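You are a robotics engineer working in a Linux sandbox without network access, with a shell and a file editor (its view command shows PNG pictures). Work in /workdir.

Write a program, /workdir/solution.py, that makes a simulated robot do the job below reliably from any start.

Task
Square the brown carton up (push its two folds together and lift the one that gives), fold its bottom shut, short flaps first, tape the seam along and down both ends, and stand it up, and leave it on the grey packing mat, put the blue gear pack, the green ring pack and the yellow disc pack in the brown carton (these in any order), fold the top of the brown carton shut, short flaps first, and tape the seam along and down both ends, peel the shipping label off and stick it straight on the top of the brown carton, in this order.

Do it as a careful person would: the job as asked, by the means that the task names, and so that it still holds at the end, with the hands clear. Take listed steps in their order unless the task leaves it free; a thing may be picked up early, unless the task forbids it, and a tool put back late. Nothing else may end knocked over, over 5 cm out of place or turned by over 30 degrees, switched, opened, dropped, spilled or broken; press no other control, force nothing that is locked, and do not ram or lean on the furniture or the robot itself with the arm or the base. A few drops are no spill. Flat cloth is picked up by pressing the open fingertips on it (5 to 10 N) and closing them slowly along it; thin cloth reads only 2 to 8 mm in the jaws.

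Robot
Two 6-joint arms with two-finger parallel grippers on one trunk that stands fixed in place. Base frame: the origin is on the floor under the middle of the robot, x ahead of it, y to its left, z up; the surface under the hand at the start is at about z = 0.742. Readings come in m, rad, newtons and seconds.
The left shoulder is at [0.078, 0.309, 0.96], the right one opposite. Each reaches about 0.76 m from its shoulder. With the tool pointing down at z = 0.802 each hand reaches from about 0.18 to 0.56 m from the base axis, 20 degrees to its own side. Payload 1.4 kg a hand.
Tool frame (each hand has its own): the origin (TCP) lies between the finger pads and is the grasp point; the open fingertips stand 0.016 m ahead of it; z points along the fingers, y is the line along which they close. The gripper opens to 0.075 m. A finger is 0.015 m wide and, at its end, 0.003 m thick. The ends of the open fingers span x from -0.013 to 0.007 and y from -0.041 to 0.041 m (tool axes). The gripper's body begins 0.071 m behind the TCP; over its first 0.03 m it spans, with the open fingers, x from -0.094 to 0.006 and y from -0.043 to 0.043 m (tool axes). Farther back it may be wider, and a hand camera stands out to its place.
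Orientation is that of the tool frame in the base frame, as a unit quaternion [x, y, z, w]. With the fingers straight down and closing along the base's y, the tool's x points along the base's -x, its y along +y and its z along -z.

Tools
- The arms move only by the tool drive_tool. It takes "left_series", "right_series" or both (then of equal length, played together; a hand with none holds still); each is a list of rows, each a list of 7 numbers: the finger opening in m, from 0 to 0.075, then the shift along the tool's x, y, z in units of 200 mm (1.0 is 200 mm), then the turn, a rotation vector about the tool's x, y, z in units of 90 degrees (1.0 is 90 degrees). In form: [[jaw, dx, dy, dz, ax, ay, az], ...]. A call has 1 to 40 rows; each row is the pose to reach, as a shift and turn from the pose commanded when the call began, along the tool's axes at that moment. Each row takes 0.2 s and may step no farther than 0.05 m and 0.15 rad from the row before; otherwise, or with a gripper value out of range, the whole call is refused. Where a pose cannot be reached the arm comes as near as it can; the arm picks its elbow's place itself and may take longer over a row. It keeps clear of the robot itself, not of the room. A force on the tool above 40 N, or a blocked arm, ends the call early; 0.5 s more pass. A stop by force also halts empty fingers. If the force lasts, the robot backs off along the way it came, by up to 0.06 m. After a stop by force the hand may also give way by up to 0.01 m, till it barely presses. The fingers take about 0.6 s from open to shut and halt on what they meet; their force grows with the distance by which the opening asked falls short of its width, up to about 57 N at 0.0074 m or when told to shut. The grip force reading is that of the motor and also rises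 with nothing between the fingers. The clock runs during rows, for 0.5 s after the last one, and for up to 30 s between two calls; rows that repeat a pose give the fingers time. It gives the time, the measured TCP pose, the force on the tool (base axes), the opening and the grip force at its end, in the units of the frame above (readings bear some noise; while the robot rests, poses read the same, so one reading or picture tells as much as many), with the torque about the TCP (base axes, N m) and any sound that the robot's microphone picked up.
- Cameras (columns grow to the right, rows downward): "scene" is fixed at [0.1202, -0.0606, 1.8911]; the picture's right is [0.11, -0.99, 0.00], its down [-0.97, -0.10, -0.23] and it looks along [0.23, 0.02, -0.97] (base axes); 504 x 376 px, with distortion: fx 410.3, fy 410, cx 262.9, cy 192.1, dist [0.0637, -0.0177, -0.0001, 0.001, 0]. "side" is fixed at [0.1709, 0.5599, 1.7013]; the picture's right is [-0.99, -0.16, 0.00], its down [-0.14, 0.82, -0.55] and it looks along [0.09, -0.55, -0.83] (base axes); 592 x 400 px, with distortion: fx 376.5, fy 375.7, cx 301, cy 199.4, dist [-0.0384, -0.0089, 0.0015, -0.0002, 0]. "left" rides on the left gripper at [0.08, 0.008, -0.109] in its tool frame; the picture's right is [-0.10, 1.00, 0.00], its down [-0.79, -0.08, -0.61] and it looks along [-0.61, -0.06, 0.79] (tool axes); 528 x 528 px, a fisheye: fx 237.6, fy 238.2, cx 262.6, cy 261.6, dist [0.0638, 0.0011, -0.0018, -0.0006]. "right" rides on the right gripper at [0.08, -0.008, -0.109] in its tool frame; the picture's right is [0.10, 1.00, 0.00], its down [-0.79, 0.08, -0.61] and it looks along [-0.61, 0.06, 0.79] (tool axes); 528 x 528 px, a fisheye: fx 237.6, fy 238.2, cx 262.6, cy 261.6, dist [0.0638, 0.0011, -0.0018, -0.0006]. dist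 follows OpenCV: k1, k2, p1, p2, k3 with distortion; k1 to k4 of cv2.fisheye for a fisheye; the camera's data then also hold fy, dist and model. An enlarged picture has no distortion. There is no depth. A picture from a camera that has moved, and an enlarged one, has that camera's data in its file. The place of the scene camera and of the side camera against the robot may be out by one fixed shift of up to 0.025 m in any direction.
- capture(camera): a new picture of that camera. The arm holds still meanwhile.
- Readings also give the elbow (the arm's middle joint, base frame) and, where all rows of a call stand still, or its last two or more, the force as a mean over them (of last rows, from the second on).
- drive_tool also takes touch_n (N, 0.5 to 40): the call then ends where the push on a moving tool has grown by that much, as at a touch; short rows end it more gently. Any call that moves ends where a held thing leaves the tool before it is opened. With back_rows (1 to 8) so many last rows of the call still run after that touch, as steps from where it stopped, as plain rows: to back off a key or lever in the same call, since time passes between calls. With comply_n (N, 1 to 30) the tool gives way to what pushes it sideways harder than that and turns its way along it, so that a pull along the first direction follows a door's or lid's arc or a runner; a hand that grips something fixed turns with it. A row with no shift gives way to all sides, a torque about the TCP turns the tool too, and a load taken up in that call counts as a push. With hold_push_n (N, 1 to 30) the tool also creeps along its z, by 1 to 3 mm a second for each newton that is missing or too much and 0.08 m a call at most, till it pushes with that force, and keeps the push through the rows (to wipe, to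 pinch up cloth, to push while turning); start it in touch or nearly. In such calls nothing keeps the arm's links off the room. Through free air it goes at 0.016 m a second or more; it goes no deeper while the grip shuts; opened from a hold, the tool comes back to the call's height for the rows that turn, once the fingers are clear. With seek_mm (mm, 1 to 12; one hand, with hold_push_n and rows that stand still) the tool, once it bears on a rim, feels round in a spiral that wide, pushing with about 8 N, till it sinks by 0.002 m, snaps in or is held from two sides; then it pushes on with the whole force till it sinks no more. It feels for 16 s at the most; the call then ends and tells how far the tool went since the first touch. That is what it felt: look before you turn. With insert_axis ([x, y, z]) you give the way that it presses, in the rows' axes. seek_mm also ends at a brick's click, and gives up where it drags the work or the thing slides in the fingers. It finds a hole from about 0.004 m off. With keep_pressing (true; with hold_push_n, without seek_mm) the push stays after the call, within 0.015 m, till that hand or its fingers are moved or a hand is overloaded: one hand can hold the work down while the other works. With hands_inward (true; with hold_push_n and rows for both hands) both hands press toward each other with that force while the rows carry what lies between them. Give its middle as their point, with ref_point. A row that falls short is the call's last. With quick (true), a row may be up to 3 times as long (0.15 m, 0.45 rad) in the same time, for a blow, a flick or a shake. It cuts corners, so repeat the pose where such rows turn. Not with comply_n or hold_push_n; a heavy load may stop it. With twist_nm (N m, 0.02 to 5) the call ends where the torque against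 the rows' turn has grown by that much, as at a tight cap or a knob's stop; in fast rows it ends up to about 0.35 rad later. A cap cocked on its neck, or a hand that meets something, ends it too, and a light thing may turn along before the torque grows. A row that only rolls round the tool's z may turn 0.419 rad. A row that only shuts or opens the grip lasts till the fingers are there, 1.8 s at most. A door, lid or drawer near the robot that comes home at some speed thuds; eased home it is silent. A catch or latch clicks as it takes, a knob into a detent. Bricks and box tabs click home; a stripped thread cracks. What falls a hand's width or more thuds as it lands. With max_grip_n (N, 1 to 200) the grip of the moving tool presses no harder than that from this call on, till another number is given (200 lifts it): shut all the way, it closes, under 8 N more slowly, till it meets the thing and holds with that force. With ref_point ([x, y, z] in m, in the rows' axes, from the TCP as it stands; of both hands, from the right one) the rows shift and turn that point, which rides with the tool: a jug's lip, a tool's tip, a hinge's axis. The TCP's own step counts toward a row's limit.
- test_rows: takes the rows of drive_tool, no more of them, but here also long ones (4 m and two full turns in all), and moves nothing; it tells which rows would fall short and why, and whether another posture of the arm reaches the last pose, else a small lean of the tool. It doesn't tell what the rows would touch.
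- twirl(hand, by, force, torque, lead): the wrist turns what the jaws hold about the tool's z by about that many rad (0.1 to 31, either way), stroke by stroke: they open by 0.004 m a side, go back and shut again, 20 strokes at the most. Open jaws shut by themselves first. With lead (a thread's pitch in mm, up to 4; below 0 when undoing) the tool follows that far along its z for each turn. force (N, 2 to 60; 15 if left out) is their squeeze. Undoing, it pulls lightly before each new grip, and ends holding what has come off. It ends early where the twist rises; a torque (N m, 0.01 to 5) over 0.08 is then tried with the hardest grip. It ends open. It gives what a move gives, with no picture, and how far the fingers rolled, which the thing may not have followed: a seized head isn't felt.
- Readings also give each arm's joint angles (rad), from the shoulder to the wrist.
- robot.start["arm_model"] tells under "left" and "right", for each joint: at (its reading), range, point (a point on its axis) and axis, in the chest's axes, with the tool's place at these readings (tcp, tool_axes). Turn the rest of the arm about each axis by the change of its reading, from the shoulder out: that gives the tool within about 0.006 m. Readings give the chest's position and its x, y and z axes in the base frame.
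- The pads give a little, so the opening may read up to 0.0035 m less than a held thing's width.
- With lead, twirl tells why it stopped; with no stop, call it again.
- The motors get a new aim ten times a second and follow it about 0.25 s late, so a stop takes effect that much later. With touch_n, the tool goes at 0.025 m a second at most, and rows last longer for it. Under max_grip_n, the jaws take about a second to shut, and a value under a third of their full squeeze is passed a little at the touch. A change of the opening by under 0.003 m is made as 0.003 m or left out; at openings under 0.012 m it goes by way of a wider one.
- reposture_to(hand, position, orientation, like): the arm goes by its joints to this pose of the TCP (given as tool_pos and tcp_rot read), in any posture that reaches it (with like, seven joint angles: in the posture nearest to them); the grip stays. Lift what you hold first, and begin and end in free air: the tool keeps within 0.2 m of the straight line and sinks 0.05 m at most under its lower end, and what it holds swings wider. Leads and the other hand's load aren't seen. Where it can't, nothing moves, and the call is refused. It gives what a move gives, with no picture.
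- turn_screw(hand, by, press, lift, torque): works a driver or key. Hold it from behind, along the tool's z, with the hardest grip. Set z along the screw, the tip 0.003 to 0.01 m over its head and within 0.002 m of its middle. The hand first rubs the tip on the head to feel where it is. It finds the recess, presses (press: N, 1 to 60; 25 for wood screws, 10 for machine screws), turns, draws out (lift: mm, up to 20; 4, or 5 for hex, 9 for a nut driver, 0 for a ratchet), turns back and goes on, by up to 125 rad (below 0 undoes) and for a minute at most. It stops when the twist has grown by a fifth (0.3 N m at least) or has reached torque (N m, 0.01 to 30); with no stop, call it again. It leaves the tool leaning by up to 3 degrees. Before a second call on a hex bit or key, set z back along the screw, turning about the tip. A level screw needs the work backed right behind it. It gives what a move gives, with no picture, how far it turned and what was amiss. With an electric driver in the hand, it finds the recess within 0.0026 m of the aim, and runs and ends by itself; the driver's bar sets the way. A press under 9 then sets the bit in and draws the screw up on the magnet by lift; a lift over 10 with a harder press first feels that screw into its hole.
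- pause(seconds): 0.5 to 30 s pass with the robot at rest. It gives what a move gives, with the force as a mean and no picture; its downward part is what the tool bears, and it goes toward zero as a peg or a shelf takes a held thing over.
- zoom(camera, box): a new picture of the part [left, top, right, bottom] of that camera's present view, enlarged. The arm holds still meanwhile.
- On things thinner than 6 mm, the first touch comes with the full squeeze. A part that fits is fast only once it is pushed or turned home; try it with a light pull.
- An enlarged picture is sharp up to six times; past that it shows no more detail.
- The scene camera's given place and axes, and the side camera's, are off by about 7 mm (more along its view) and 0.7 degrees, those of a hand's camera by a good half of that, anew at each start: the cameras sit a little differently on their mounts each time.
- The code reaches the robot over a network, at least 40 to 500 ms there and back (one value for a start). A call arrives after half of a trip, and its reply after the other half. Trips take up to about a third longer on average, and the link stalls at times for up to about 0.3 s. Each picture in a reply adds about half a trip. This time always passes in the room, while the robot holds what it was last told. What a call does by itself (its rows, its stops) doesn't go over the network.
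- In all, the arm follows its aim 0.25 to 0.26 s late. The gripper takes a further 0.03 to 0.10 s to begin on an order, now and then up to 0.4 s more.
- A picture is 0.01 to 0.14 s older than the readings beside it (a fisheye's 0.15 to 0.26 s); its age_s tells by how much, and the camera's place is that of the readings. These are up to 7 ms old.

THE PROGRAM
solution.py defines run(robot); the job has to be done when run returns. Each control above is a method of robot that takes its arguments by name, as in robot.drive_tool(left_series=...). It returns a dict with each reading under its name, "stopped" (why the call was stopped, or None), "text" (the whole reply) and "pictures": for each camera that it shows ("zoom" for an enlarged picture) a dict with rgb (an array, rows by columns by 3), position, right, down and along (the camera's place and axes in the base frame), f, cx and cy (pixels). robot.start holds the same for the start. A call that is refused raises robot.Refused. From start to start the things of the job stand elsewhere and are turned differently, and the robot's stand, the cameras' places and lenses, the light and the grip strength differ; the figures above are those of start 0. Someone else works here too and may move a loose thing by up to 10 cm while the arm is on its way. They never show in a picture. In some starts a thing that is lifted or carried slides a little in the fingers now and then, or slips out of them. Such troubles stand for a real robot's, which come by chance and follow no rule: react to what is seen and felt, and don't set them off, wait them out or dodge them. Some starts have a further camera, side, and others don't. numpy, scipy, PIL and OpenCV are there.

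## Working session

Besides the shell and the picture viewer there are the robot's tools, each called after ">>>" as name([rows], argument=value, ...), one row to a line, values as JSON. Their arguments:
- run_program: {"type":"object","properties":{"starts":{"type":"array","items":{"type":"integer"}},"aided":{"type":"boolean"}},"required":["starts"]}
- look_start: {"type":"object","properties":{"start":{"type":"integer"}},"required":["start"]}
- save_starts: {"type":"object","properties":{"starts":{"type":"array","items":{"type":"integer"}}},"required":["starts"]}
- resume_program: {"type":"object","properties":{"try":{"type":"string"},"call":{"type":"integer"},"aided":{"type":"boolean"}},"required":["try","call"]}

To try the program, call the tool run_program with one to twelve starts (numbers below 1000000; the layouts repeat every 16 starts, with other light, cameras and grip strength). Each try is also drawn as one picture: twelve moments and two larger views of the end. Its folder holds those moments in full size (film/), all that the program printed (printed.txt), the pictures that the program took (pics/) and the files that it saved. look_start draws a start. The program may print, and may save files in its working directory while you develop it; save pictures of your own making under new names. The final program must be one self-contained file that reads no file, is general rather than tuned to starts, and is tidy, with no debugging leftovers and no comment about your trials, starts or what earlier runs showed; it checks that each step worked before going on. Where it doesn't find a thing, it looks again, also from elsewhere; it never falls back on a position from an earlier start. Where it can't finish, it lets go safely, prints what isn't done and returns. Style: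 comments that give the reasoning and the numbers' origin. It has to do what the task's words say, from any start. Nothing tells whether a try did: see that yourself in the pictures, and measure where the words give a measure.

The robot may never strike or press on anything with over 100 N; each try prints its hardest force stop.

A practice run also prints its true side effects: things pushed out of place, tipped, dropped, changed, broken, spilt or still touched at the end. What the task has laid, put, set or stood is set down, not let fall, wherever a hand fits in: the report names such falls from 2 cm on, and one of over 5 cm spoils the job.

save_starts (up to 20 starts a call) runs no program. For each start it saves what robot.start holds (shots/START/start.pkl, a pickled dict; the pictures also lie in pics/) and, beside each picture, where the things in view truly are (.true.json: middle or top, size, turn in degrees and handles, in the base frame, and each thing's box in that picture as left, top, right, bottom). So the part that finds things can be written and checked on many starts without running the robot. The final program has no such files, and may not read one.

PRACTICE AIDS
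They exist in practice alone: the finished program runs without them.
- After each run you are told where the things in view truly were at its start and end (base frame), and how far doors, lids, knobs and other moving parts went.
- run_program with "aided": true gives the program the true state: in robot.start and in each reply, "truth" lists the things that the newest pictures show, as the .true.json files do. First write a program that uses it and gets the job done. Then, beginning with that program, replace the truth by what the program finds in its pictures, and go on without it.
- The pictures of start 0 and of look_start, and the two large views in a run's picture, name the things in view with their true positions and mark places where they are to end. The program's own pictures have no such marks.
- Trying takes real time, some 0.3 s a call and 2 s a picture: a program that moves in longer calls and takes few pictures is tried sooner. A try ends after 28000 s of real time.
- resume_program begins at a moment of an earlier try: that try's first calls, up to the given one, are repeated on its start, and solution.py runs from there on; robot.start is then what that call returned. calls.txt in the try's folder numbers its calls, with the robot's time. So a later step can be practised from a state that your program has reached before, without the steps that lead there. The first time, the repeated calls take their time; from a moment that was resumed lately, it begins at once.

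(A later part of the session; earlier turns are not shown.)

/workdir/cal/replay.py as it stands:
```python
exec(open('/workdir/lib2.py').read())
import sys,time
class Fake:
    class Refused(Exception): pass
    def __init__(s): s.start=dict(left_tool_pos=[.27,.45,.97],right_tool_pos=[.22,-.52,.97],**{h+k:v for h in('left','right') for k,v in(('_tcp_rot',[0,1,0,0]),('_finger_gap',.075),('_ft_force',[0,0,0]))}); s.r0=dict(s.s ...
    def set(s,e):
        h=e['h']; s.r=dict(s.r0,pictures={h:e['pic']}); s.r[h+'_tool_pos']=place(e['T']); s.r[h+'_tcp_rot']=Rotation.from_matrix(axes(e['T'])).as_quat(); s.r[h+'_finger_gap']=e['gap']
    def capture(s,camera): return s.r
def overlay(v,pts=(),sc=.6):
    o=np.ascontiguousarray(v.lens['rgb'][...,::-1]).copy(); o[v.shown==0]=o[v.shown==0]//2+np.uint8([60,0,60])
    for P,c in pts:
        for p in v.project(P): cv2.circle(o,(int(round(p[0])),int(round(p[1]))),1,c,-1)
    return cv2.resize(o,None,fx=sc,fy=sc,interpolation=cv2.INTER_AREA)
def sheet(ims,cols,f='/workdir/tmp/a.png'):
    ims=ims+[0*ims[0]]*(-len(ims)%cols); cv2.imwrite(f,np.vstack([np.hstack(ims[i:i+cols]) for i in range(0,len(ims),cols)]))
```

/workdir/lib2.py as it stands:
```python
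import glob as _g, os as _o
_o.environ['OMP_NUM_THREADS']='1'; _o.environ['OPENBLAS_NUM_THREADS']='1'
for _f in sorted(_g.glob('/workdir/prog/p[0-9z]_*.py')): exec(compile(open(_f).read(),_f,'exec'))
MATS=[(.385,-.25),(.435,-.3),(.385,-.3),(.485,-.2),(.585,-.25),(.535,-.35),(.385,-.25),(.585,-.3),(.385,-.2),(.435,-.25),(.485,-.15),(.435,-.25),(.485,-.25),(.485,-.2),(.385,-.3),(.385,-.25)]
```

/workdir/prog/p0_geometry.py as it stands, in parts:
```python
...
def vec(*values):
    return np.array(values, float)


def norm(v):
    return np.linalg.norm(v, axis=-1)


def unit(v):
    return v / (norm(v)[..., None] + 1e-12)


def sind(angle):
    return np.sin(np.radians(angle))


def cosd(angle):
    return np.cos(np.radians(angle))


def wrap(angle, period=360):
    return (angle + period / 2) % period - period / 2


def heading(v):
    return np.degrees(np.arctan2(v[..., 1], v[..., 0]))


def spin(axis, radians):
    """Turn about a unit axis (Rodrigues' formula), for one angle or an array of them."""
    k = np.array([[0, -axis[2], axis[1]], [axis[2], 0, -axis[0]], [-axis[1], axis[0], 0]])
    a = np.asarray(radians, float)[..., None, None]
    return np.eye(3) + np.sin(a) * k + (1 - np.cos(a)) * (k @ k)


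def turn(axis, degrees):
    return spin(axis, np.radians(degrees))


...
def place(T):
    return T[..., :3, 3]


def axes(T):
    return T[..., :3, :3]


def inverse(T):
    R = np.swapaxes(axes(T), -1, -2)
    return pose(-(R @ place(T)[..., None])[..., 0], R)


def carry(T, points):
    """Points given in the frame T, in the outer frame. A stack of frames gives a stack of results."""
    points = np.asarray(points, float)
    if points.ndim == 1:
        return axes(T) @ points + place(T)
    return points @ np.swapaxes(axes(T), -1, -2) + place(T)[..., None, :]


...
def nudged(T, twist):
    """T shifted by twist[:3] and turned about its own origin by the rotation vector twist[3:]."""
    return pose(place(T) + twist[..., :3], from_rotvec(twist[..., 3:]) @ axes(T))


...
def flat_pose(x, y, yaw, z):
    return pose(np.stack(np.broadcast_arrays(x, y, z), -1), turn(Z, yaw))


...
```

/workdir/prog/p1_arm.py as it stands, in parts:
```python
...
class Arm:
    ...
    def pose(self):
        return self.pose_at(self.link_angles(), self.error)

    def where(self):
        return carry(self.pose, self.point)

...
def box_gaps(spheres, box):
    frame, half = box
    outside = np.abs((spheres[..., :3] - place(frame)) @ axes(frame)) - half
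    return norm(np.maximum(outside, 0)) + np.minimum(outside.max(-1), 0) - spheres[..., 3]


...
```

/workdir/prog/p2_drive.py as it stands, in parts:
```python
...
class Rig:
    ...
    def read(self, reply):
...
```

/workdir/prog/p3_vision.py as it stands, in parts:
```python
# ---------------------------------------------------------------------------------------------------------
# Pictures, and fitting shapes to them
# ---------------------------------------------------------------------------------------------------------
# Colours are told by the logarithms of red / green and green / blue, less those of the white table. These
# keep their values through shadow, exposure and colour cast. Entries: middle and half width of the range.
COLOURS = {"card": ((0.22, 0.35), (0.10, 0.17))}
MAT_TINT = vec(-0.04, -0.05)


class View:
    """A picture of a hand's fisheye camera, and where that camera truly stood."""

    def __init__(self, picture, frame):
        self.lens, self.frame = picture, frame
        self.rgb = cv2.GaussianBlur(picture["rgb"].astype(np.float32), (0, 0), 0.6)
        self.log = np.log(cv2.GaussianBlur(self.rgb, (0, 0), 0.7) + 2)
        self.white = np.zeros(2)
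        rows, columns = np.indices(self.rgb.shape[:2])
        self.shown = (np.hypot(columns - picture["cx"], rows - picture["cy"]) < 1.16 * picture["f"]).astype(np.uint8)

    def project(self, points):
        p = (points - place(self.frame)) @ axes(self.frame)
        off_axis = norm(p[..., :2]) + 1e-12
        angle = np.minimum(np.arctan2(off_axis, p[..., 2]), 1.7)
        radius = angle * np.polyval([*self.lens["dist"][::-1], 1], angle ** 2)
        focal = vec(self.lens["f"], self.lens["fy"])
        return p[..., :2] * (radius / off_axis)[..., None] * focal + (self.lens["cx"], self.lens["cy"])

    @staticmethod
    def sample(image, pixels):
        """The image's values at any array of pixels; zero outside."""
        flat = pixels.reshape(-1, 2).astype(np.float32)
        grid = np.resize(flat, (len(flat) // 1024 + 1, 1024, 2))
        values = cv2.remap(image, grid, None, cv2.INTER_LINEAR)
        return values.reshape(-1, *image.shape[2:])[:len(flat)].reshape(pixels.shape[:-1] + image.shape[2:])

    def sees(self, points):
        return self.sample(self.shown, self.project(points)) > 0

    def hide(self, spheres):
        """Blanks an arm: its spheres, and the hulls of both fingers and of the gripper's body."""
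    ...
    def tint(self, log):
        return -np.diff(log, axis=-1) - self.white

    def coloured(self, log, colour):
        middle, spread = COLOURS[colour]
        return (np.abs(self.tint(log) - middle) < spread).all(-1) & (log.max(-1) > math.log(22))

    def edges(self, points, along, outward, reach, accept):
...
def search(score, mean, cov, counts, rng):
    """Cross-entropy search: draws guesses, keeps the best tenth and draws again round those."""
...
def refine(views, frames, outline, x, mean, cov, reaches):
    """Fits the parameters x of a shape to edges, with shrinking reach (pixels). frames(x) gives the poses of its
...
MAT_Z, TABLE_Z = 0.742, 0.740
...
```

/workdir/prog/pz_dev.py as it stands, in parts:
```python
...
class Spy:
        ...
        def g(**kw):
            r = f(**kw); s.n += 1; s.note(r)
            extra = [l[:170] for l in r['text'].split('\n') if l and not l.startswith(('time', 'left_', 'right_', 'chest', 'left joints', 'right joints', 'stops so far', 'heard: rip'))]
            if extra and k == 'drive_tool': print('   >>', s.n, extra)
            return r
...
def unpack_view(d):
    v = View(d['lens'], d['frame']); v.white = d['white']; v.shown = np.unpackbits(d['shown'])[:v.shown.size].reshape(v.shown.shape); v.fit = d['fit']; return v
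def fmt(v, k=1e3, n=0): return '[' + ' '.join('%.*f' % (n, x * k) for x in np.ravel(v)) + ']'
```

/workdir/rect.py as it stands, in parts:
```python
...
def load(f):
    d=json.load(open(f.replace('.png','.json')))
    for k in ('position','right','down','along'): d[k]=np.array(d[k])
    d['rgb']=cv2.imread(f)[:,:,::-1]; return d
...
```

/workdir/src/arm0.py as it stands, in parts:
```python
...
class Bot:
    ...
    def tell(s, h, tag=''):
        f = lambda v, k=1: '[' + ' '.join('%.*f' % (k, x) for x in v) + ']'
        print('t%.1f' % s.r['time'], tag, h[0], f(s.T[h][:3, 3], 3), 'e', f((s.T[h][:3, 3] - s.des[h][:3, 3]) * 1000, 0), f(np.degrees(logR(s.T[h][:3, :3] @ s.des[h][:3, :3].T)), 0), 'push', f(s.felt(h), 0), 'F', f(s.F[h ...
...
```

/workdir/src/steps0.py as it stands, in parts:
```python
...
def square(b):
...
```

View /workdir/tmp/a.png

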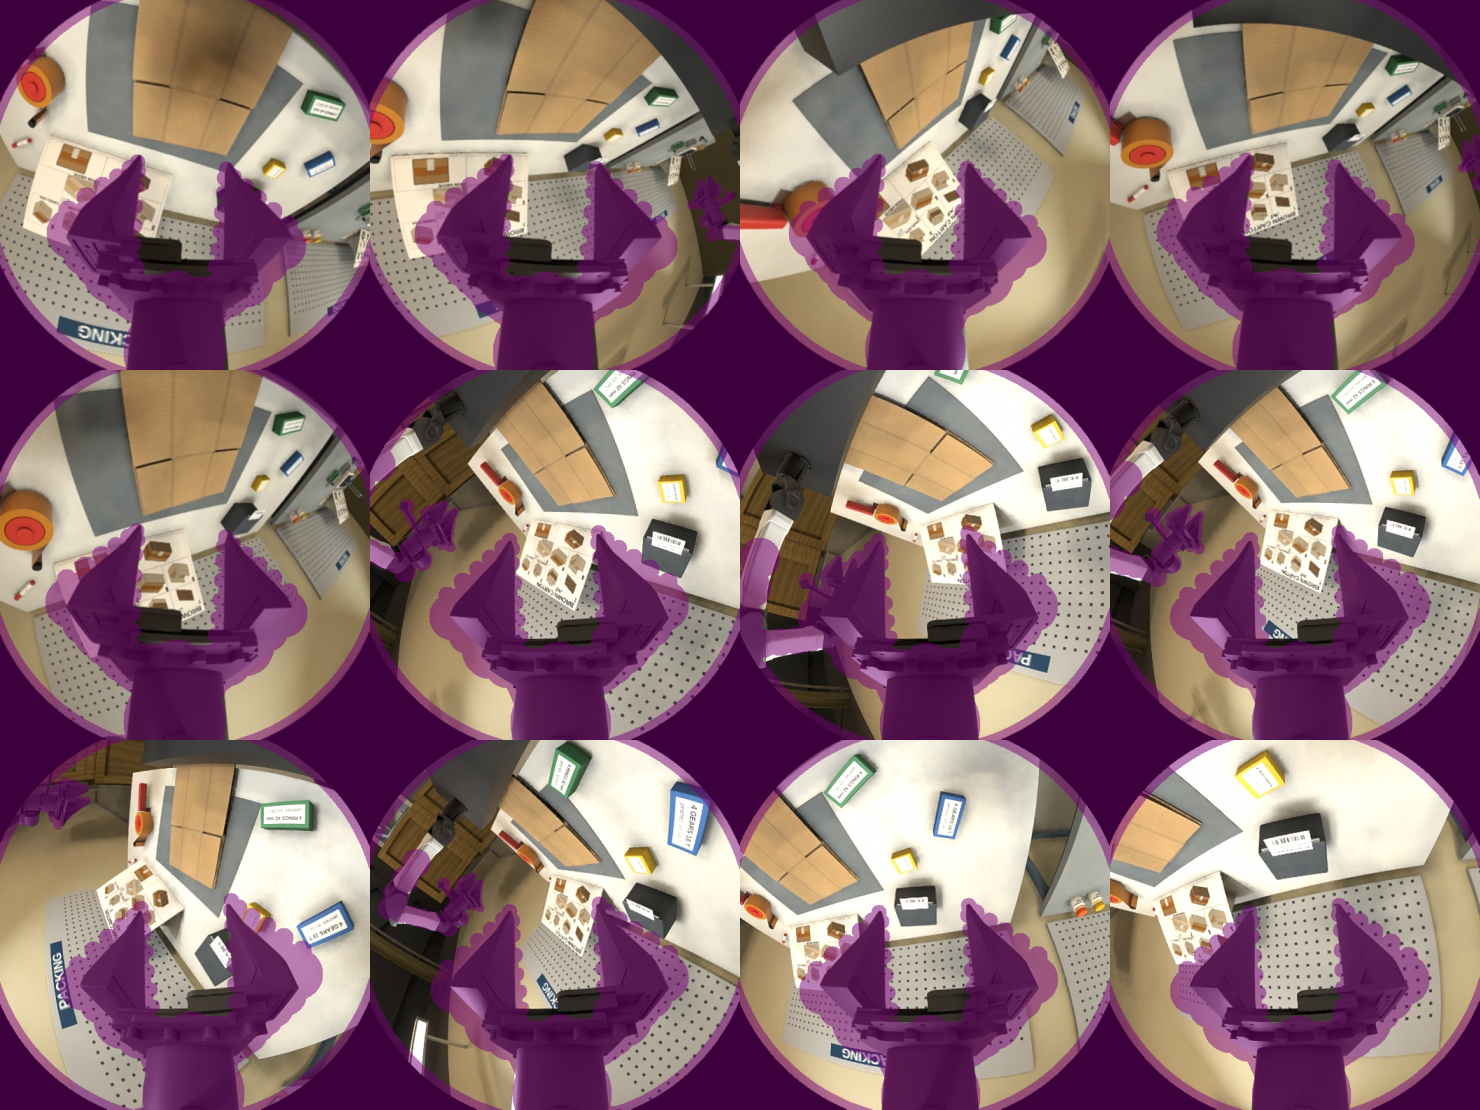

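```bash
cd /workdir && cat >> cal/replay.py <<'E'
def load_run(f):
    d=pickle.load(open(f,'rb')); vs=[unpack_view(v) for v in d['views']]
    W=d['mat']@pose(-vec(*d['truth']['grey packing mat']['top']))   # truth -> model world
    return vs,d['truth'],W,d['mat']
RUNS=sorted(glob.glob('/workdir/runs/06[01]_start*/views.pkl'))
def tpose(t,W,k='centre'): return W@pose(vec(*t[k]),turn(Z,t['yaw']))
E
cat > tmp/c1.py <<'E'
exec(open('/workdir/cal/replay.py').read())
out={}
for f in RUNS:
    vs,T,W,mat=load_run(f)
    P={}
    for n in ('blue gear pack','green ring pack','yellow disc pack'):
        s=vec(*T[n]['size'])/2; P[n[:4]+' body']=carry(tpose(T[n],W),np.array([[i*s[0]*.95,j*s[1]*.95,0.002] for i in(-.6,0,.6) for j in(-1,1)]))
    G=tpose(T['red tape gun'],W)
    P['handle']=carry(G,np.array([[u,-.017,.01] for u in(-.13,-.1,-.07)]))
    P['hub']=carry(G,np.array([[.034+.02*c,.008+.02*s,.027] for c,s in((1,0),(0,1),(-1,0),(0,-1))]))
    P['roll']=carry(G,np.array([[.034+.046*c,.008+.046*s,.024] for c,s in((1,0),(0,1),(-1,0),(0,-1))]))
    P['card']=carry(tpose(T['brown carton'],W),np.array([[a,b,.008] for a in(-.07,0,.1,.2) for b in(-.09,0,.09)]))
    if 'label feeder' in T: P['feeder']=carry(tpose(T['label feeder'],W),np.array([[a,b,.037] for a in(-.04,0,.04) for b in(0.01,.03)]))
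    P['table']=carry(mat,np.array([[a,-.235,0] for a in(.1,.12,.14)]))
    for k,p in P.items():
        for v in vs:
            m=v.sees(p)&(norm(p-place(v.frame))<.5)
            if m.any(): l=v.sample(v.log,v.project(p[m])); out.setdefault(k,[]).append(np.c_[v.tint(l),np.exp(l.max(1))])
for k,o in out.items():
    o=np.vstack(o); print(k,len(o)); print(np.percentile(o,[3,15,50,85,97],axis=0).T.round(2))
E
python3 tmp/c1.py
```

```text
blue body 278
[[ -0.41  -0.38  -0.33  -0.04  -0.02]
 [ -0.46  -0.45  -0.41  -0.1   -0.06]
 [ 71.49  89.79 130.5  241.84 253.83]]
gree body 327
[[ -0.5   -0.47  -0.36  -0.07  -0.01]
 [ -0.08  -0.05   0.2    0.33   0.36]
 [ 57.82  71.44 153.21 228.9  252.95]]
yell body 307
[[ -0.04  -0.01   0.12   0.2    0.23]
 [ -0.05   0.21   0.74   1.07   1.21]
 [116.15 140.54 215.46 253.96 256.68]]
handle 49
[[  0.72   0.82   0.9    1.     1.11]
 [  0.02   0.04   0.06   0.08   0.15]
 [156.57 176.99 198.57 217.9  252.02]]
hub 89
[[  1.02   1.06   1.1    1.13   1.18]
 [  0.08   0.1    0.12   0.15   0.18]
 [170.19 177.57 195.05 210.92 223.46]]
roll 85
[[  0.37   0.39   0.41   0.43   0.48]
 [  0.62   0.74   0.83   0.9    0.97]
 [166.82 178.32 195.24 206.13 216.45]]
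card 636
[[  0.18   0.19   0.19   0.2    0.22]
 [  0.28   0.29   0.3    0.32   0.33]
 [140.57 170.62 193.61 213.67 232.75]]
feeder 159
[[ -0.08  -0.08  -0.07  -0.06  -0.05]
 [ -0.13  -0.12  -0.11  -0.1   -0.09]
 [ 75.88  82.99  94.91 102.83 112.17]]
table 38
[[ -0.01  -0.     0.01   0.03   0.19]
 [ -0.02  -0.01  -0.     0.02   0.28]
 [185.06 213.26 227.79 243.04 245.59]]
```

```bash
cd /workdir && cat >> cal/replay.py <<'E'
def crop(v,c,size,pts=(),px=360):
    """pinhole-like enlargement round the point c"""
    d=unit(c-place(v.frame)); r=unit(np.cross(d,Z)+1e-6); dn=np.cross(d,r); g=(np.arange(px)/px-.5)*size
    P=c+g[None,:,None]*r+g[:,None,None]*dn; uv=v.project(P).astype(np.float32)
    o=cv2.remap(np.ascontiguousarray(v.lens['rgb'][...,::-1]),uv,None,cv2.INTER_CUBIC); m=v.sample(v.shown,uv)==0; o[m]=o[m]//2+np.uint8([40,0,40])
    e=place(v.frame); D=norm(c-e)
    for Q,col in pts:
        if len(Q)==0: continue
        w=Q-e; w=w*(D/(w@d))[:,None]
        for a,b in zip((w@r/size+.5)*px,(w@dn/size+.5)*px):
            if abs(a)<5000 and abs(b)<5000: cv2.circle(o,(int(round(a)),int(round(b))),1,col,-1)
    return o
def best_views(vs,c,n): return sorted([v for v in vs if v.sees(c[None])[0]],key=lambda v:norm(place(v.frame)-c))[:n]
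E
cat > tmp/c2.py <<'E'
exec(open('/workdir/cal/replay.py').read())
ims=[]
for f in RUNS[3:6]:
    vs,T,W,mat=load_run(f)
    c=place(tpose(T['shipping label'],W)); ims+=[crop(v,c,.18) for v in best_views(vs,c,2)]
    c=place(tpose(T['red tape gun'],W)); ims+=[crop(v,c,.34) for v in best_views(vs,c,2)]
sheet(ims,4)
E
python3 tmp/c2.py
```

```text
(no output)
```

View /workdir/tmp/a.png

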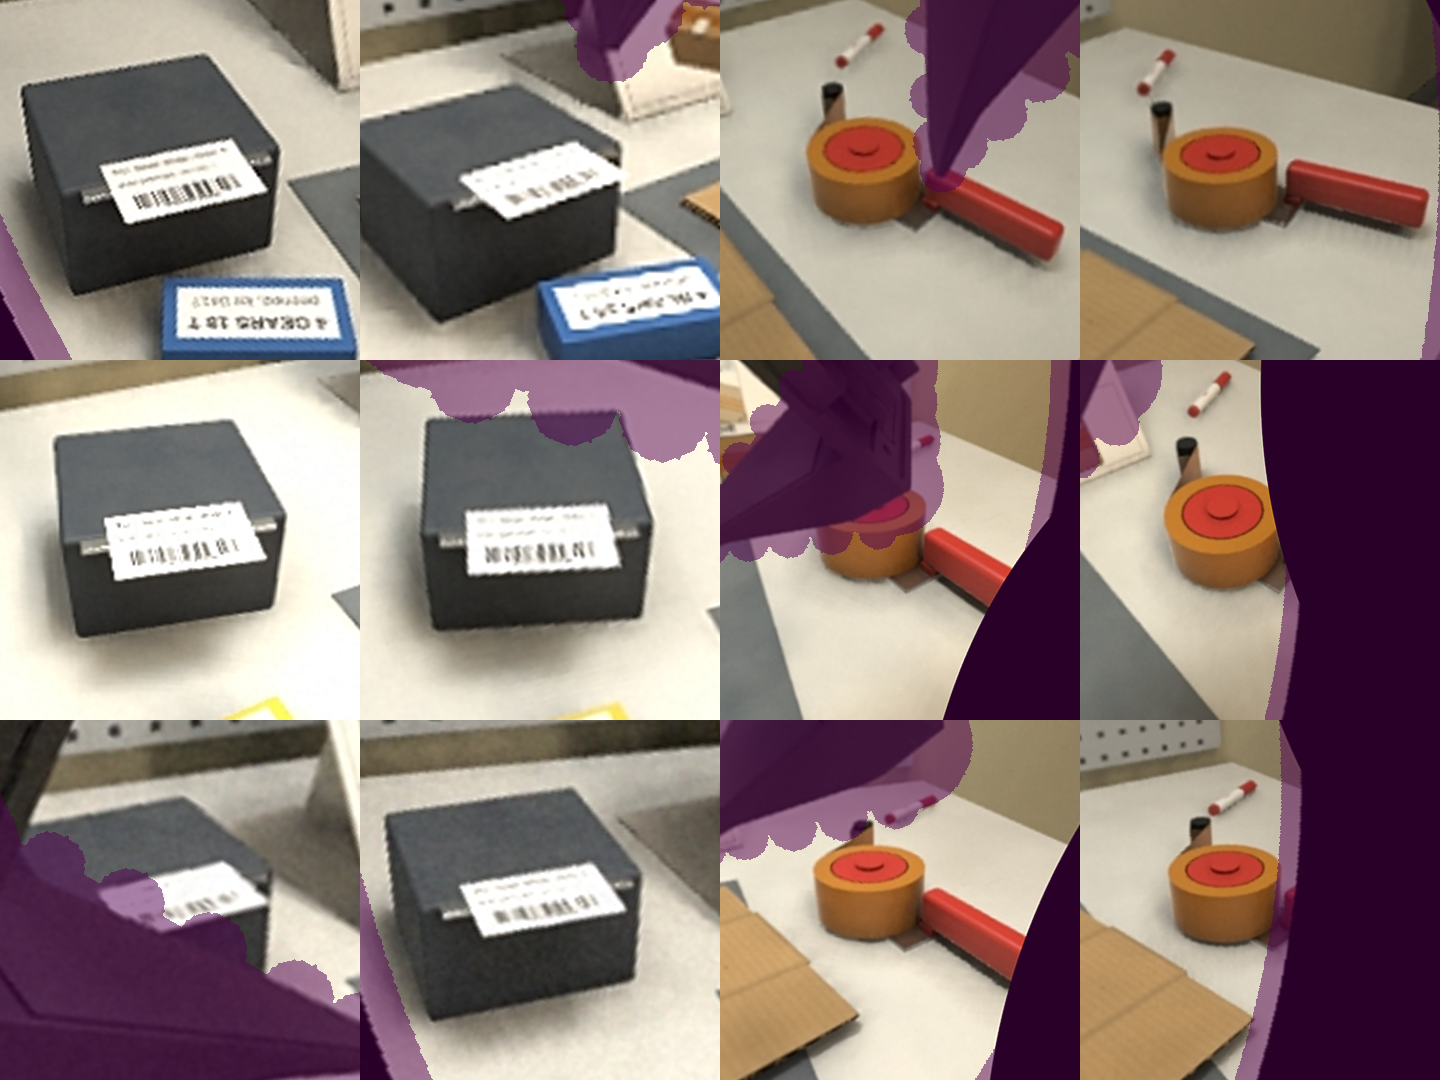

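```bash
cd /workdir && python3 - <<'E'
s=open('prog/p3_vision.py').read()
s=s.replace('''# keep their values through shadow, exposure and colour cast. Entries: middle and half width of the range.
COLOURS = {"card": ((0.22, 0.35), (0.10, 0.17))}
''','''# keep their values through shadow, exposure and colour cast. The third range is the logarithm of the brightness
# against the picture's light parts. All were measured in hand pictures.
COLOURS = {"card": ((0.11, 0.34), (0.17, 0.56), (-2.4, 9)),
           "blue": ((-0.9, -0.17), (-0.9, -0.15), (-2.4, 9)),
           "green": ((-1.0, -0.2), (0.05, 0.7), (-2.4, 9)),
           "yellow": ((-0.1, 0.3), (0.62, 2.0), (-2.4, 9)),
           "orange": ((0.32, 0.75), (0.55, 1.4), (-2.4, 9)),
           "red": ((0.55, 1.8), (-0.15, 0.5), (-2.4, 9)),
           "dark": ((-0.2, 0.1), (-0.25, 0.15), (-9, -0.72)),
           "white": ((-0.15, 0.15), (-0.2, 0.2), (-0.5, 9))}
''')
s=s.replace('''        self.white = np.zeros(2)
        rows''','''        self.white, self.masks = np.zeros(2), {}
        rows''')
s=s.replace('''< 1.16 * picture["f"]).astype(np.uint8)
''','''< 1.16 * picture["f"]).astype(np.uint8)
        self.light = np.percentile(self.log[self.shown > 0, 1], 92)
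''')
s=s.replace('''        middle, spread = COLOURS[colour]
        return (np.abs(self.tint(log) - middle) < spread).all(-1) & (log.max(-1) > math.log(22))
''','''        low, high = np.transpose(COLOURS[colour])
        values = np.concatenate([self.tint(log), log.max(-1, keepdims=True) - self.light], -1)
        return ((values > low) & (values < high)).all(-1)

    def shows(self, points, colour):
        """+1 where a point's pixel has the colour, -1 where it hasn't, 0 where the picture can't tell."""
        if colour not in self.masks:
            mask = self.coloured(self.log, colour).astype(np.uint8) * self.shown
            if colour in ("blue", "green", "yellow"):       # the packs' white labels count as part of them
                mask = cv2.morphologyEx(mask, cv2.MORPH_CLOSE, np.ones((3, 3)))
                for contour in cv2.findContours(mask, cv2.RETR_EXTERNAL, cv2.CHAIN_APPROX_SIMPLE)[0]:
                    cv2.fillConvexPoly(mask, cv2.convexHull(contour), 1)
            self.masks[colour] = (2 * mask.astype(np.float32) - 1) * self.shown
        return self.sample(self.masks[colour], self.project(points))
''')
open('prog/p3_vision.py','w').write(s)
s=open('prog/p4_things.py').read().rstrip()+'\n\n\n'
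open('prog/p3_vision.py','a').write(s)
open('prog/p4_things.py','w').write('''# ---------------------------------------------------------------------------------------------------------
# The things of the job, as sets of boxes that are fitted to the pictures
# ---------------------------------------------------------------------------------------------------------
def cast(eye, points, frames, halves):
    """Where the rays from the eye through the points enter each box: 1 is at the point, inf is a miss."""
    turned = np.swapaxes(axes(frames), -1, -2).astype(np.float32)
    start = turned @ (eye - place(frames))[..., None].astype(np.float32)
    pace = 1 / (turned @ (points - eye).T.astype(np.float32) + 1e-9)
    middle, reach = -start * pace, halves[:, :, None].astype(np.float32) * np.abs(pace)
    enter, leave = (middle - reach).max(-2), (middle + reach).min(-2)
    return np.where((enter < leave) & (enter > 0), enter, np.float32(np.inf))


def box_edges(halves, spacing):
    """Points along the edges of boxes: the box's number, the place, the direction, and both faces' normals."""
    rows = []
    for part, half in enumerate(halves):
        for k, i, j in itertools.product(range(3), (-1, 1), (-1, 1)):
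            along, one, two = np.roll(np.eye(3), -k, 0) * vec(1, i, j)[:, None]
            count = int(2 * half[k] / spacing)
            rows += [np.r_[part, (one + two + along * u) * half, along, one, two]
                     for u in (np.arange(count) + 0.5) / max(count, 1) * 2 - 1]
    rows = np.array(rows)
    return (rows[:, 0].astype(int), *np.split(rows[:, 1:], 4, 1))


class Thing:
    """A rigid thing. `parts` are its boxes: colour, pose in the thing's frame, half sizes."""

    def __init__(self, name, parts, rest_z, spacing=0.006):
        self.name, self.rest_z = name, rest_z
        self.colours, self.local, self.halves = (np.array(column) for column in zip(*parts))
        self.edges = box_edges(self.halves, spacing)
        self.pose, self.form = None, np.zeros(0)        # `form` holds the angles of what can move in it
        self.share = 0                                  # of its outline that fitted at the last look
        self.doubt = None

    def layout(self, form):
        return self.local

    def frames(self, x):
        """The poses of its boxes, for a twist from where it is thought to be, followed by a form."""
        return nudged(self.pose, x[..., :6])[..., None, :, :] @ self.layout(x[..., 6:])

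    def boxes(self):
        return {f"{self.name} {i}": box for i, box in enumerate(zip(self.pose @ self.layout(self.form), self.halves))}

    def corners(self):
        signs = np.array(list(itertools.product((-1, 1), repeat=3)))
        return np.vstack([carry(frame, signs * half) for frame, half in self.boxes().values()])

    def outline(self, view, frames):
        """The edges where a box turns away from the camera, unless another box hides or continues them."""
        part, local, along, one, two = self.edges
        eye, R = place(view.frame), axes(frames)[part]
        points, first, second = (np.einsum("nij,nj->ni", R, v) for v in (local, one, two))
        points += place(frames)[part]
        facing = [((eye - points) * normal).sum(1) > 0 for normal in (first, second)]
        front, back = (np.where(facing[0][:, None], a, b) for a, b in ((first, second), (second, first)))
        probes = np.c_[points - 0.0015 * front + 0.005 * back, np.zeros(len(points))]
        keep = (facing[0] != facing[1]) & np.all([box_gaps(probes, box) > 0 for box in zip(frames, self.halves)], 0)
        inside = cast(eye, points - 0.0005 * (first + second), frames, self.halves).min(0)
        keep &= (1 - inside) * norm(points - eye) < 0.006
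        behind = cast(eye, (points + 0.002 * (first + second))[keep], frames, self.halves)
        colours = self.colours[part[keep]]
        alone = np.isinf(behind.min(0)) | (self.colours[behind.argmin(0)] != colours)

        def accept(log_inside, log_outside):
            good = np.zeros(log_inside.shape[:-1], bool)
            for colour in set(colours):
                mine = colours == colour
                good[mine] = view.coloured(log_inside[mine], colour) & ~(
                    alone[mine, None] & view.coloured(log_outside[mine], colour))
            return good

        return part[keep], local[keep], along[keep], (one + two)[keep], accept

    def likeness(self, views, spread, rng):
        """A score for guesses: the rays through the thing that show its colour, less those that don't."""
        corners = self.corners()
        points = rng.uniform(corners.min(0) - spread - 0.015, corners.max(0) + spread + 0.015, (300, 3))
        shown = [np.array([view.shows(points, colour) for colour in self.colours]) for view in views]
        rays = np.arange(len(points))
        most = max(sum((s[0] > 0).sum() for s in shown), 20)

        def score(guesses):
            total = 0
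            for view, colours in zip(views, shown):
                depth = cast(place(view.frame), points, self.frames(guesses), self.halves)
                total = total + (colours[depth.argmin(-2), rays] * np.isfinite(depth.min(-2))).sum(-1)
            return total / most

        return lambda guesses: np.concatenate([score(g) for g in np.array_split(guesses, len(guesses) // 100 + 1)])

    def fit(self, views, sd, counts=(), reaches=(6, 4, 3, 2)):
        """Corrects pose and form, which may be off by about `sd` (a twist, then the form's angles). With
        `counts` a rough search by its colour comes first."""
        x = mean = np.r_[np.zeros(6), self.form]
        cov, rng = np.diag(np.square(sd)), np.random.default_rng(0)
        if counts:
            x = search(self.likeness(views, 1.5 * sd[:3], rng), mean, cov, counts, rng)
        x, cov, self.share = refine(views, self.frames, self.outline, x, mean, cov, reaches)
        self.pose, self.form, self.doubt = nudged(self.pose, x[:6]), x[6:], np.sqrt(np.diag(cov))
        return self.share

    def spot(self, views, mat):
        """Where on the table most pictures show its colour, at about the height of its middle."""
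        points = carry(mat, np.moveaxis(np.mgrid[-0.28:0.36:0.008, -0.56:0.68:0.008, 0:1], 0, -1)[:, :, 0])
        points[..., 2] = self.rest_z
        votes = np.array([view.shows(points, self.colours[0]) for view in views])
        agreed = np.where(votes > 0, votes, 2 * votes).sum(0) / (np.abs(votes).sum(0) + 1)
        size = np.sort(self.halves[0])[1] / 0.008
        agreed = ndimage.gaussian_filter(np.maximum(agreed, 0), 0.7 * max(size, 2))
        return points[np.unravel_index(agreed.argmax(), agreed.shape)], agreed.max()


def on_table(shift, yaw):
    """The doubt of a pose on the table; its height and tilt are known but for errors of the cameras."""
    return np.r_[shift, shift, 0.0015, np.radians([0.5, 0.5, yaw])]


def nearest_views(views, point, count):
    return sorted((view for view in views if view.sees(point)), key=lambda v: norm(place(v.frame) - point))[:count]


# Sizes of the packs, the gun and the feeder were measured in pictures.
PACK_SIZES = {"blue": vec(0.092, 0.048, 0.028), "green": vec(0.094, 0.048, 0.03), "yellow": vec(0.05, 0.05, 0.028)}
# The gun's frame: x from the handle to the head, y away from the roller's side, z along the roll's axis.
ROLL, ROLLER, HANDLE = vec(0.034, 0.008, 0), vec(0.140, -0.0505, 0), vec(-0.088, -0.017, 0)
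# The feeder's frame: the label sticks out toward -y.
LABEL_HALF, LABEL_PLACE = vec(0.036, 0.023, 0.0003), vec(0, -0.06, 0.038)


def new_pack(colour):
    size = PACK_SIZES[colour]
    return Thing(colour + " pack", [(colour, np.eye(4), size / 2)], TABLE_Z + size[2] / 2, 0.004)


def new_gun():
    roll = [("orange", pose(ROLL, turn(Z, angle)), vec(0.0535, 0.0106, 0.024)) for angle in np.arange(8) * 22.5]
    return Thing("gun", roll + [("red", pose(HANDLE), vec(0.065, 0.011, 0.016))], TABLE_Z + 0.029)


def new_feeder():
    parts = [("dark", np.eye(4), vec(0.06, 0.059, 0.0375)), ("white", pose(LABEL_PLACE), LABEL_HALF)]
    return Thing("feeder", parts, TABLE_Z + 0.0375, 0.004)


# The carton, measured in pictures: length and width between its creases, thickness, and the flaps' length.
# The long flaps' creases lie 4 mm farther out than those of the short ones.
LENGTH, WIDTH, THICK, FLAP = 0.22, 0.15, 0.0035, 0.075
LONG_CREASE, SHORT_CREASE = 0.0505, 0.0466


class Carton(Thing):
    """Its frame has x along its length and z toward the end that is being worked on. That end points up when
    the carton stands, and toward the flat pose's -y when it lies. The form holds the angle between its walls
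    (90 when square), then the fold of the four flaps of that end and of the far end (0 open, 90 shut), in the
    order front (-y), right (+x), back, left."""

    def __init__(self):
        lengths, creases = (LENGTH, WIDTH) * 2, (LONG_CREASE, SHORT_CREASE) * 2
        walls = [vec(length, THICK, 2 * crease) / 2 for length, crease in zip(lengths, creases)]
        flaps = [vec(length - 0.007, THICK, FLAP) / 2 for length in lengths]
        super().__init__("carton", [("card", np.eye(4), half) for half in walls + flaps + flaps], MAT_Z, 0.008)
        self.form, self.standing = np.r_[2.0, np.zeros(8)], False

    def layout(self, form):
        shear, none = form[..., 0], 0 * form[..., 0]
        side = np.stack([cosd(shear), sind(shear), none], -1) * WIDTH / 2
        # A lying carton rests on its front wall, so its middle sinks as it shears.
        middle = np.stack([none, (sind(shear) - 1) * WIDTH / 2 * (not self.standing), none], -1)
        walls = np.stack([pose(middle + offset, turn(Z, angle)) for offset, angle in (
            (-side, none), (X * LENGTH / 2, shear), (side, none + 180), (-X * LENGTH / 2, shear + 180))], -3)
        walls = walls @ pose(-Y * THICK / 2)
        creases = np.outer((LONG_CREASE, SHORT_CREASE) * 2, Z)
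        near = walls @ pose(creases, turn(X, -form[..., 1:5])) @ pose(Z * FLAP / 2)
        far = walls @ pose(-creases, turn(X, form[..., 5:9])) @ pose(-Z * FLAP / 2)
        return np.concatenate([walls, near, far], -3)

    def lay(self, x, y, yaw, standing):
        """Thinks of it as resting on the mat there."""
        self.standing = standing
        height = LONG_CREASE + (THICK / 2 if self.form[5] > 45 else FLAP) if standing else WIDTH / 2 + THICK
        self.pose = flat_pose(x, y, yaw, MAT_Z + height) @ pose(0 * Z, turn(X, 0 if standing else 90))

    @property
    def yaw(self):
        return heading(self.pose[:3, 0])

    @property
    def foot(self):
        """The flat pose on the mat under its middle."""
        return flat_pose(*place(self.pose)[:2], self.yaw, MAT_Z)


def find_anywhere(thing, views, mat):
    """Finds a thing that rests on the table, wherever and however it is turned."""
    point, agreed = thing.spot(views, mat)
    near = nearest_views(views, point, 4)
    if agreed < 0.1 or not near:
        thing.share = 0
        return 0
    if isinstance(thing, Carton):
        thing.lay(*point[:2], 0, False)
    else:
        thing.pose = pose(point)
    first, rng = place(thing.local[0]) * (1, 1, 0), np.random.default_rng(0)
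    guesses = np.zeros((144, 6 + len(thing.form)))
    guesses[:, 5], guesses[:, 6:] = np.radians(np.arange(144) * 2.5), thing.form
    guesses[:, :3] = -spin(Z, guesses[:, 5]) @ first
    spread = np.ptp(thing.corners(), axis=0).max() * vec(0.5, 0.5, 0)
    best = guesses[thing.likeness(near, spread, rng)(guesses).argmax()]
    thing.pose = nudged(thing.pose, best[:6])
    return thing.fit(near, np.r_[on_table(0.015, 12), np.full(len(thing.form), 0.5)], (400, 150, 150))


''')
E
cat > tmp/c3.py <<'E'
exec(open('/workdir/cal/replay.py').read())
def outl(t,v):
    F=t.frames(np.r_[np.zeros(6),t.form]); part,local,*_=t.outline(v,F); return np.einsum("nij,nj->ni",axes(F)[part],local)+place(F)[part]
ims=[]
for f in RUNS:
    vs,T,W,mat=load_run(f); print(f[14:26])
    for t,n in [(new_pack('blue'),'blue gear pack'),(new_pack('green'),'green ring pack'),(new_pack('yellow'),'yellow disc pack'),(new_gun(),'red tape gun'),(new_feeder(),'label feeder'),(Carton(),'brown carton')]:
        t0=time.time(); s=find_anywhere(t,vs,mat)
        if n not in T or t.pose is None: print('  ',n,s,'no truth/none'); continue
        P=tpose(T[n],W)
        if n=='brown carton': P=P@pose((.075,0,0))
        e=carry(inverse(P),place(t.pose))
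        print('  %-8s %.2f'%(n[:8],s),fmt(e,n=1),'%.1f'%wrap(heading(t.pose[:3,0])-heading(P[:3,0])),fmt(t.doubt[:3],n=1),'%.1fs'%(time.time()-t0))
        if len(ims)<24:
            v=best_views(vs,place(t.pose),1)[0]; ims.append(crop(v,place(t.pose),np.ptp(t.corners(),axis=0).max()*1.4,[(outl(t,v),(255,0,255))],px=260))
sheet(ims,6)
E
python3 tmp/c3.py
```

```text
060_start0/v
  blue gea 0.91 [-0.0 -0.4 0.8] 179.5 [0.2 0.2 0.3] 0.4s
  green ri 0.76 [1.2 1.0 2.1] -179.4 [0.2 0.2 0.3] 0.3s
  yellow d 0.60 [-0.4 0.4 1.5] 0.0 [0.2 0.2 0.3] 0.4s
  red tape 0.37 [2.5 0.9 0.5] -0.2 [0.3 0.4 0.6] 0.6s
  label fe 0.04 [451.9 -247.7 0.5] -155.3 [2.9 14.8 1.5] 0.5s
  brown ca 0.56 [-0.4 -0.5 77.5] -179.1 [0.3 0.4 0.5] 0.6s
060_start4/v
  blue gea 0.76 [-1.3 -0.4 1.7] 179.8 [0.2 0.2 0.4] 0.3s
  green ri 0.96 [-0.2 0.3 0.5] -0.7 [0.2 0.2 0.3] 0.3s
  yellow d 0.09 [-0.2 16.4 -0.4] 0.6 [2.3 0.8 1.3] 0.3s
  red tape 0.38 [3.5 0.7 0.2] -0.0 [0.5 0.4 0.6] 0.5s
  label fe 0.08 [-437.7 -364.4 0.8] 10.9 [1.3 2.3 1.1] 0.4s
  brown ca 0.83 [-0.2 1.5 77.7] 0.3 [0.2 0.2 0.4] 0.6s
060_start5/v
  blue gea 0.77 [-0.6 -0.9 -0.4] -0.1 [0.4 0.2 0.4] 0.3s
  green ri 0.93 [-0.2 0.3 1.5] 0.3 [0.2 0.2 0.3] 0.4s
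  yellow d 0.69 [-0.3 0.7 1.9] 0.2 [0.4 0.2 0.5] 0.3s
  red tape 0.41 [4.2 -0.1 -1.2] 0.2 [0.5 0.6 0.6] 0.5s
  label fe 0.07 [-370.4 -435.8 0.6] 127.4 [1.1 2.7 1.4] 0.4s
  brown ca 0.62 [0.1 -2.9 78.7] -180.0 [0.2 0.2 0.5] 0.6s
061_start21/
  blue gea 0.88 [-0.3 -0.2 1.4] 0.1 [0.3 0.2 0.4] 0.3s
  green ri 0.97 [-0.1 0.1 1.5] -0.0 [0.2 0.1 0.3] 0.3s
  yellow d 0.70 [-0.4 -0.4 2.0] -0.5 [0.3 0.2 0.6] 0.3s
  red tape 0.44 [3.7 0.6 0.1] -0.2 [0.6 0.7 0.5] 0.6s
  label fe 0.08 [-377.4 -431.8 0.6] -154.8 [3.6 5.8 1.4] 0.3s
  brown ca 0.67 [-1.8 -0.9 77.3] -179.0 [0.3 0.4 0.5] 0.5s
061_start22/
  blue gea 0.84 [-0.9 -0.3 2.0] 179.9 [0.2 0.1 0.3] 0.3s
  green ri 0.97 [0.2 -0.2 0.9] 179.4 [0.1 0.3 0.4] 0.3s
  yellow d 0.73 [0.0 -0.5 1.0] 0.1 [0.3 0.3 0.6] 0.3s
  red tape 0.34 [2.9 1.2 0.9] -0.3 [0.4 0.4 0.5] 0.5s
  label fe 0.11 [555.1 -416.6 0.6] -163.5 [0.5 4.2 1.3] 0.4s
  brown ca 0.38 [-32.1 0.6 78.6] -0.4 [0.7 0.2 0.7] 0.5s
061_start23/
  blue gea 0.88 [-0.3 0.1 0.3] -0.1 [0.3 0.1 0.5] 0.3s
  green ri 0.96 [-0.9 -0.5 1.1] -179.4 [0.3 0.2 0.4] 0.4s
  yellow d 0.77 [0.5 0.2 1.4] -91.0 [0.2 0.3 0.4] 0.3s
  red tape 0.40 [2.9 1.4 0.0] 0.0 [0.7 0.6 0.5] 0.5s
  label fe 0.04 [-399.8 -467.4 0.9] -65.1 [3.5 1.7 1.4] 0.4s
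  brown ca 0.68 [-1.0 -0.9 77.5] -179.0 [0.3 0.4 0.4] 0.5s
061_start28/
  blue gea 0.86 [-0.5 0.7 -0.1] -179.8 [0.3 0.2 0.4] 0.3s
  green ri 0.91 [0.9 -0.2 0.6] 0.2 [0.2 0.2 0.4] 0.3s
  yellow d 0.64 [-0.6 -0.7 0.7] -90.0 [0.2 0.1 0.4] 0.3s
  red tape 0.33 [2.6 1.4 0.8] -0.4 [0.4 0.4 0.4] 0.5s
  label fe 0.13 [14.0 91.1 0.3] -106.6 [3.7 2.3 1.4] 0.4s
  brown ca 0.76 [-0.3 0.2 77.9] 0.2 [0.2 0.3 0.4] 0.5s
061_start29/
  blue gea 0.87 [-0.0 0.3 0.7] -0.9 [0.2 0.2 0.3] 0.3s
  green ri 0.92 [1.2 0.2 0.9] -0.5 [0.2 0.2 0.3] 0.3s
  yellow d 0.58 [0.1 -0.5 1.4] -179.6 [0.3 0.2 0.4] 0.3s
  red tape 0.42 [3.2 1.2 0.1] 0.2 [0.4 0.3 0.4] 0.5s
  label fe 0.02 [-223.5 -361.2 0.5] 136.1 [9.9 14.7 1.5] 0.3s
  brown ca 0.63 [-2.0 0.0 77.7] -179.6 [0.2 0.3 0.4] 0.5s
061_start30/
  blue gea 0.90 [0.4 -0.1 0.4] 179.7 [0.2 0.1 0.2] 0.3s
  green ri 0.95 [-0.5 -0.3 1.1] -179.6 [0.2 0.1 0.3] 0.3s
  yellow d 0.70 [0.3 0.3 1.0] 0.5 [0.3 0.3 0.4] 0.3s
  red tape 0.47 [2.5 0.7 -0.7] 0.1 [0.4 0.6 0.5] 0.5s
  label fe 0.06 [-222.5 -455.5 0.7] 52.9 [2.1 14.9 1.5] 0.4s
  brown ca 0.53 [-1.5 -0.2 78.5] -179.8 [0.3 0.2 0.5] 0.5s
```

View /workdir/tmp/a.png

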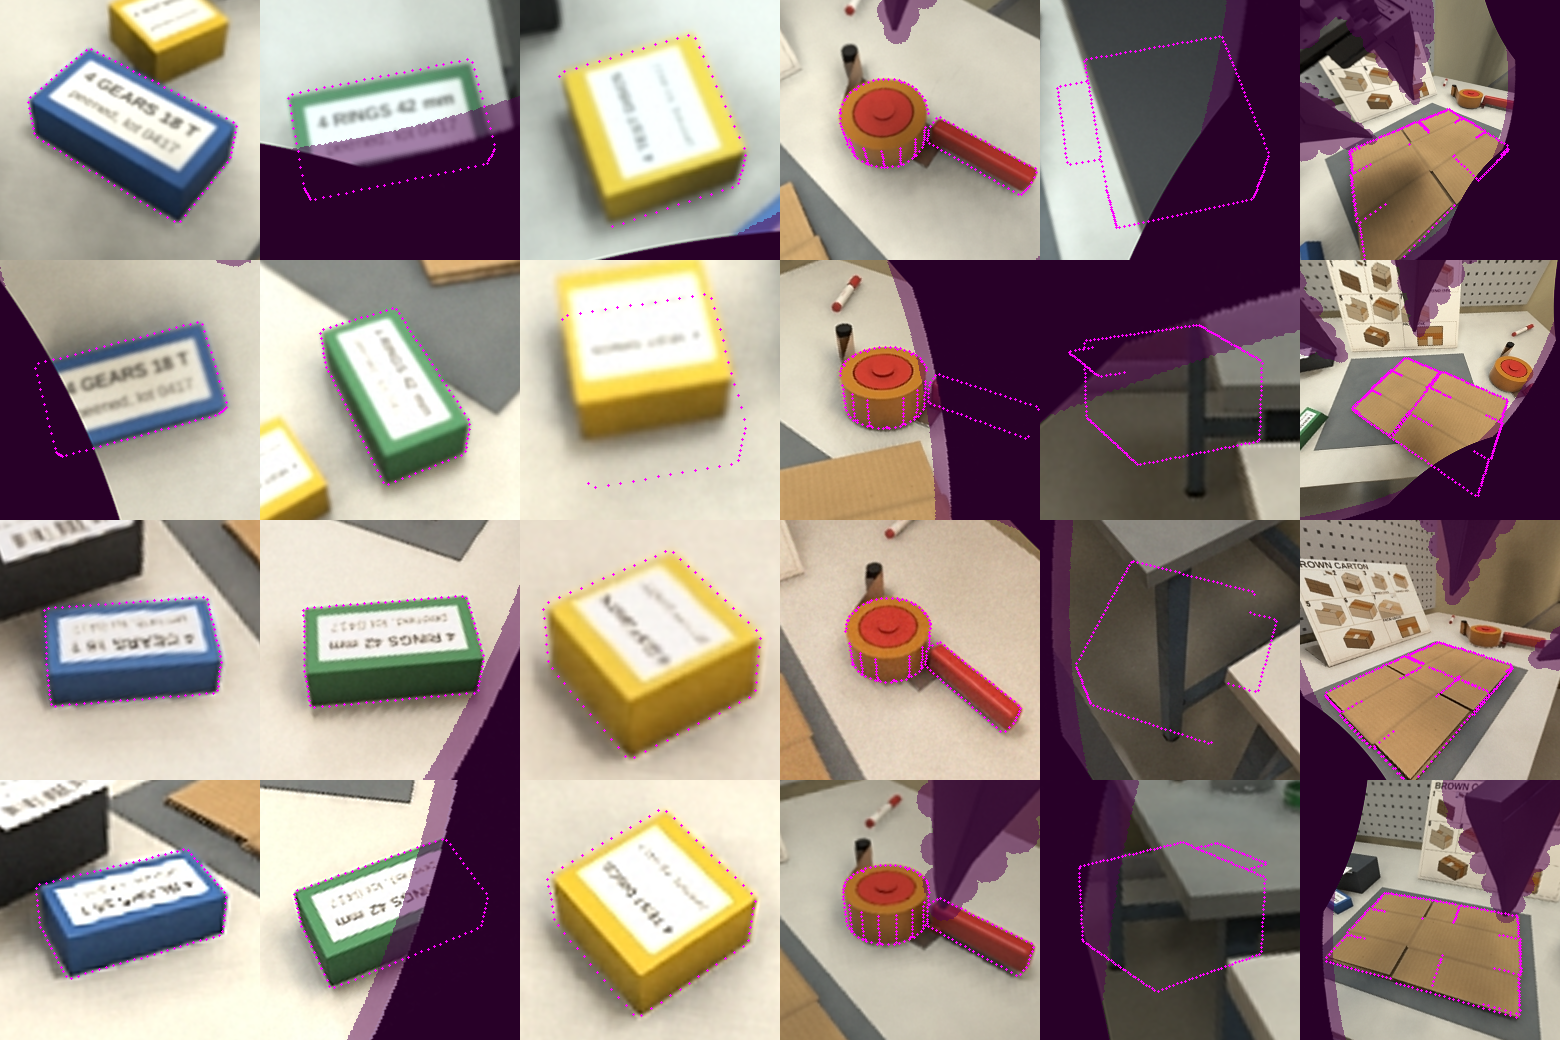

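```bash
cd /workdir && cat > tmp/c4.py <<'E'
exec(open('/workdir/cal/replay.py').read())
ims=[]
for f in RUNS:
    vs,T,W,mat=load_run(f)
    g=np.moveaxis(np.mgrid[.6:-.4:-.004,.9:-.8:-.004,0:1],0,-1)[:,:,0]; P=carry(mat,g); P[...,2]=.74
    acc=[]
    for v in vs:
        uv=v.project(P); c=v.sample(v.rgb,uv)/np.exp(v.light)*200; c[v.sample(v.shown,uv)==0]=np.nan; acc.append(c)
    o=np.nan_to_num(np.nanmedian(acc,0)).clip(0,255).astype(np.uint8)[...,::-1].copy()
    for k in range(0,425,25): o[:,k]=o[:,k]*.8
    for k in range(0,250,25): o[k]=o[k]*.8
    o[150,:,2]=255; o[:,225,2]=255
    ims.append(o)
sheet(ims,3)
E
python3 tmp/c4.py 2>/dev/null
```

```text
(no output)
```

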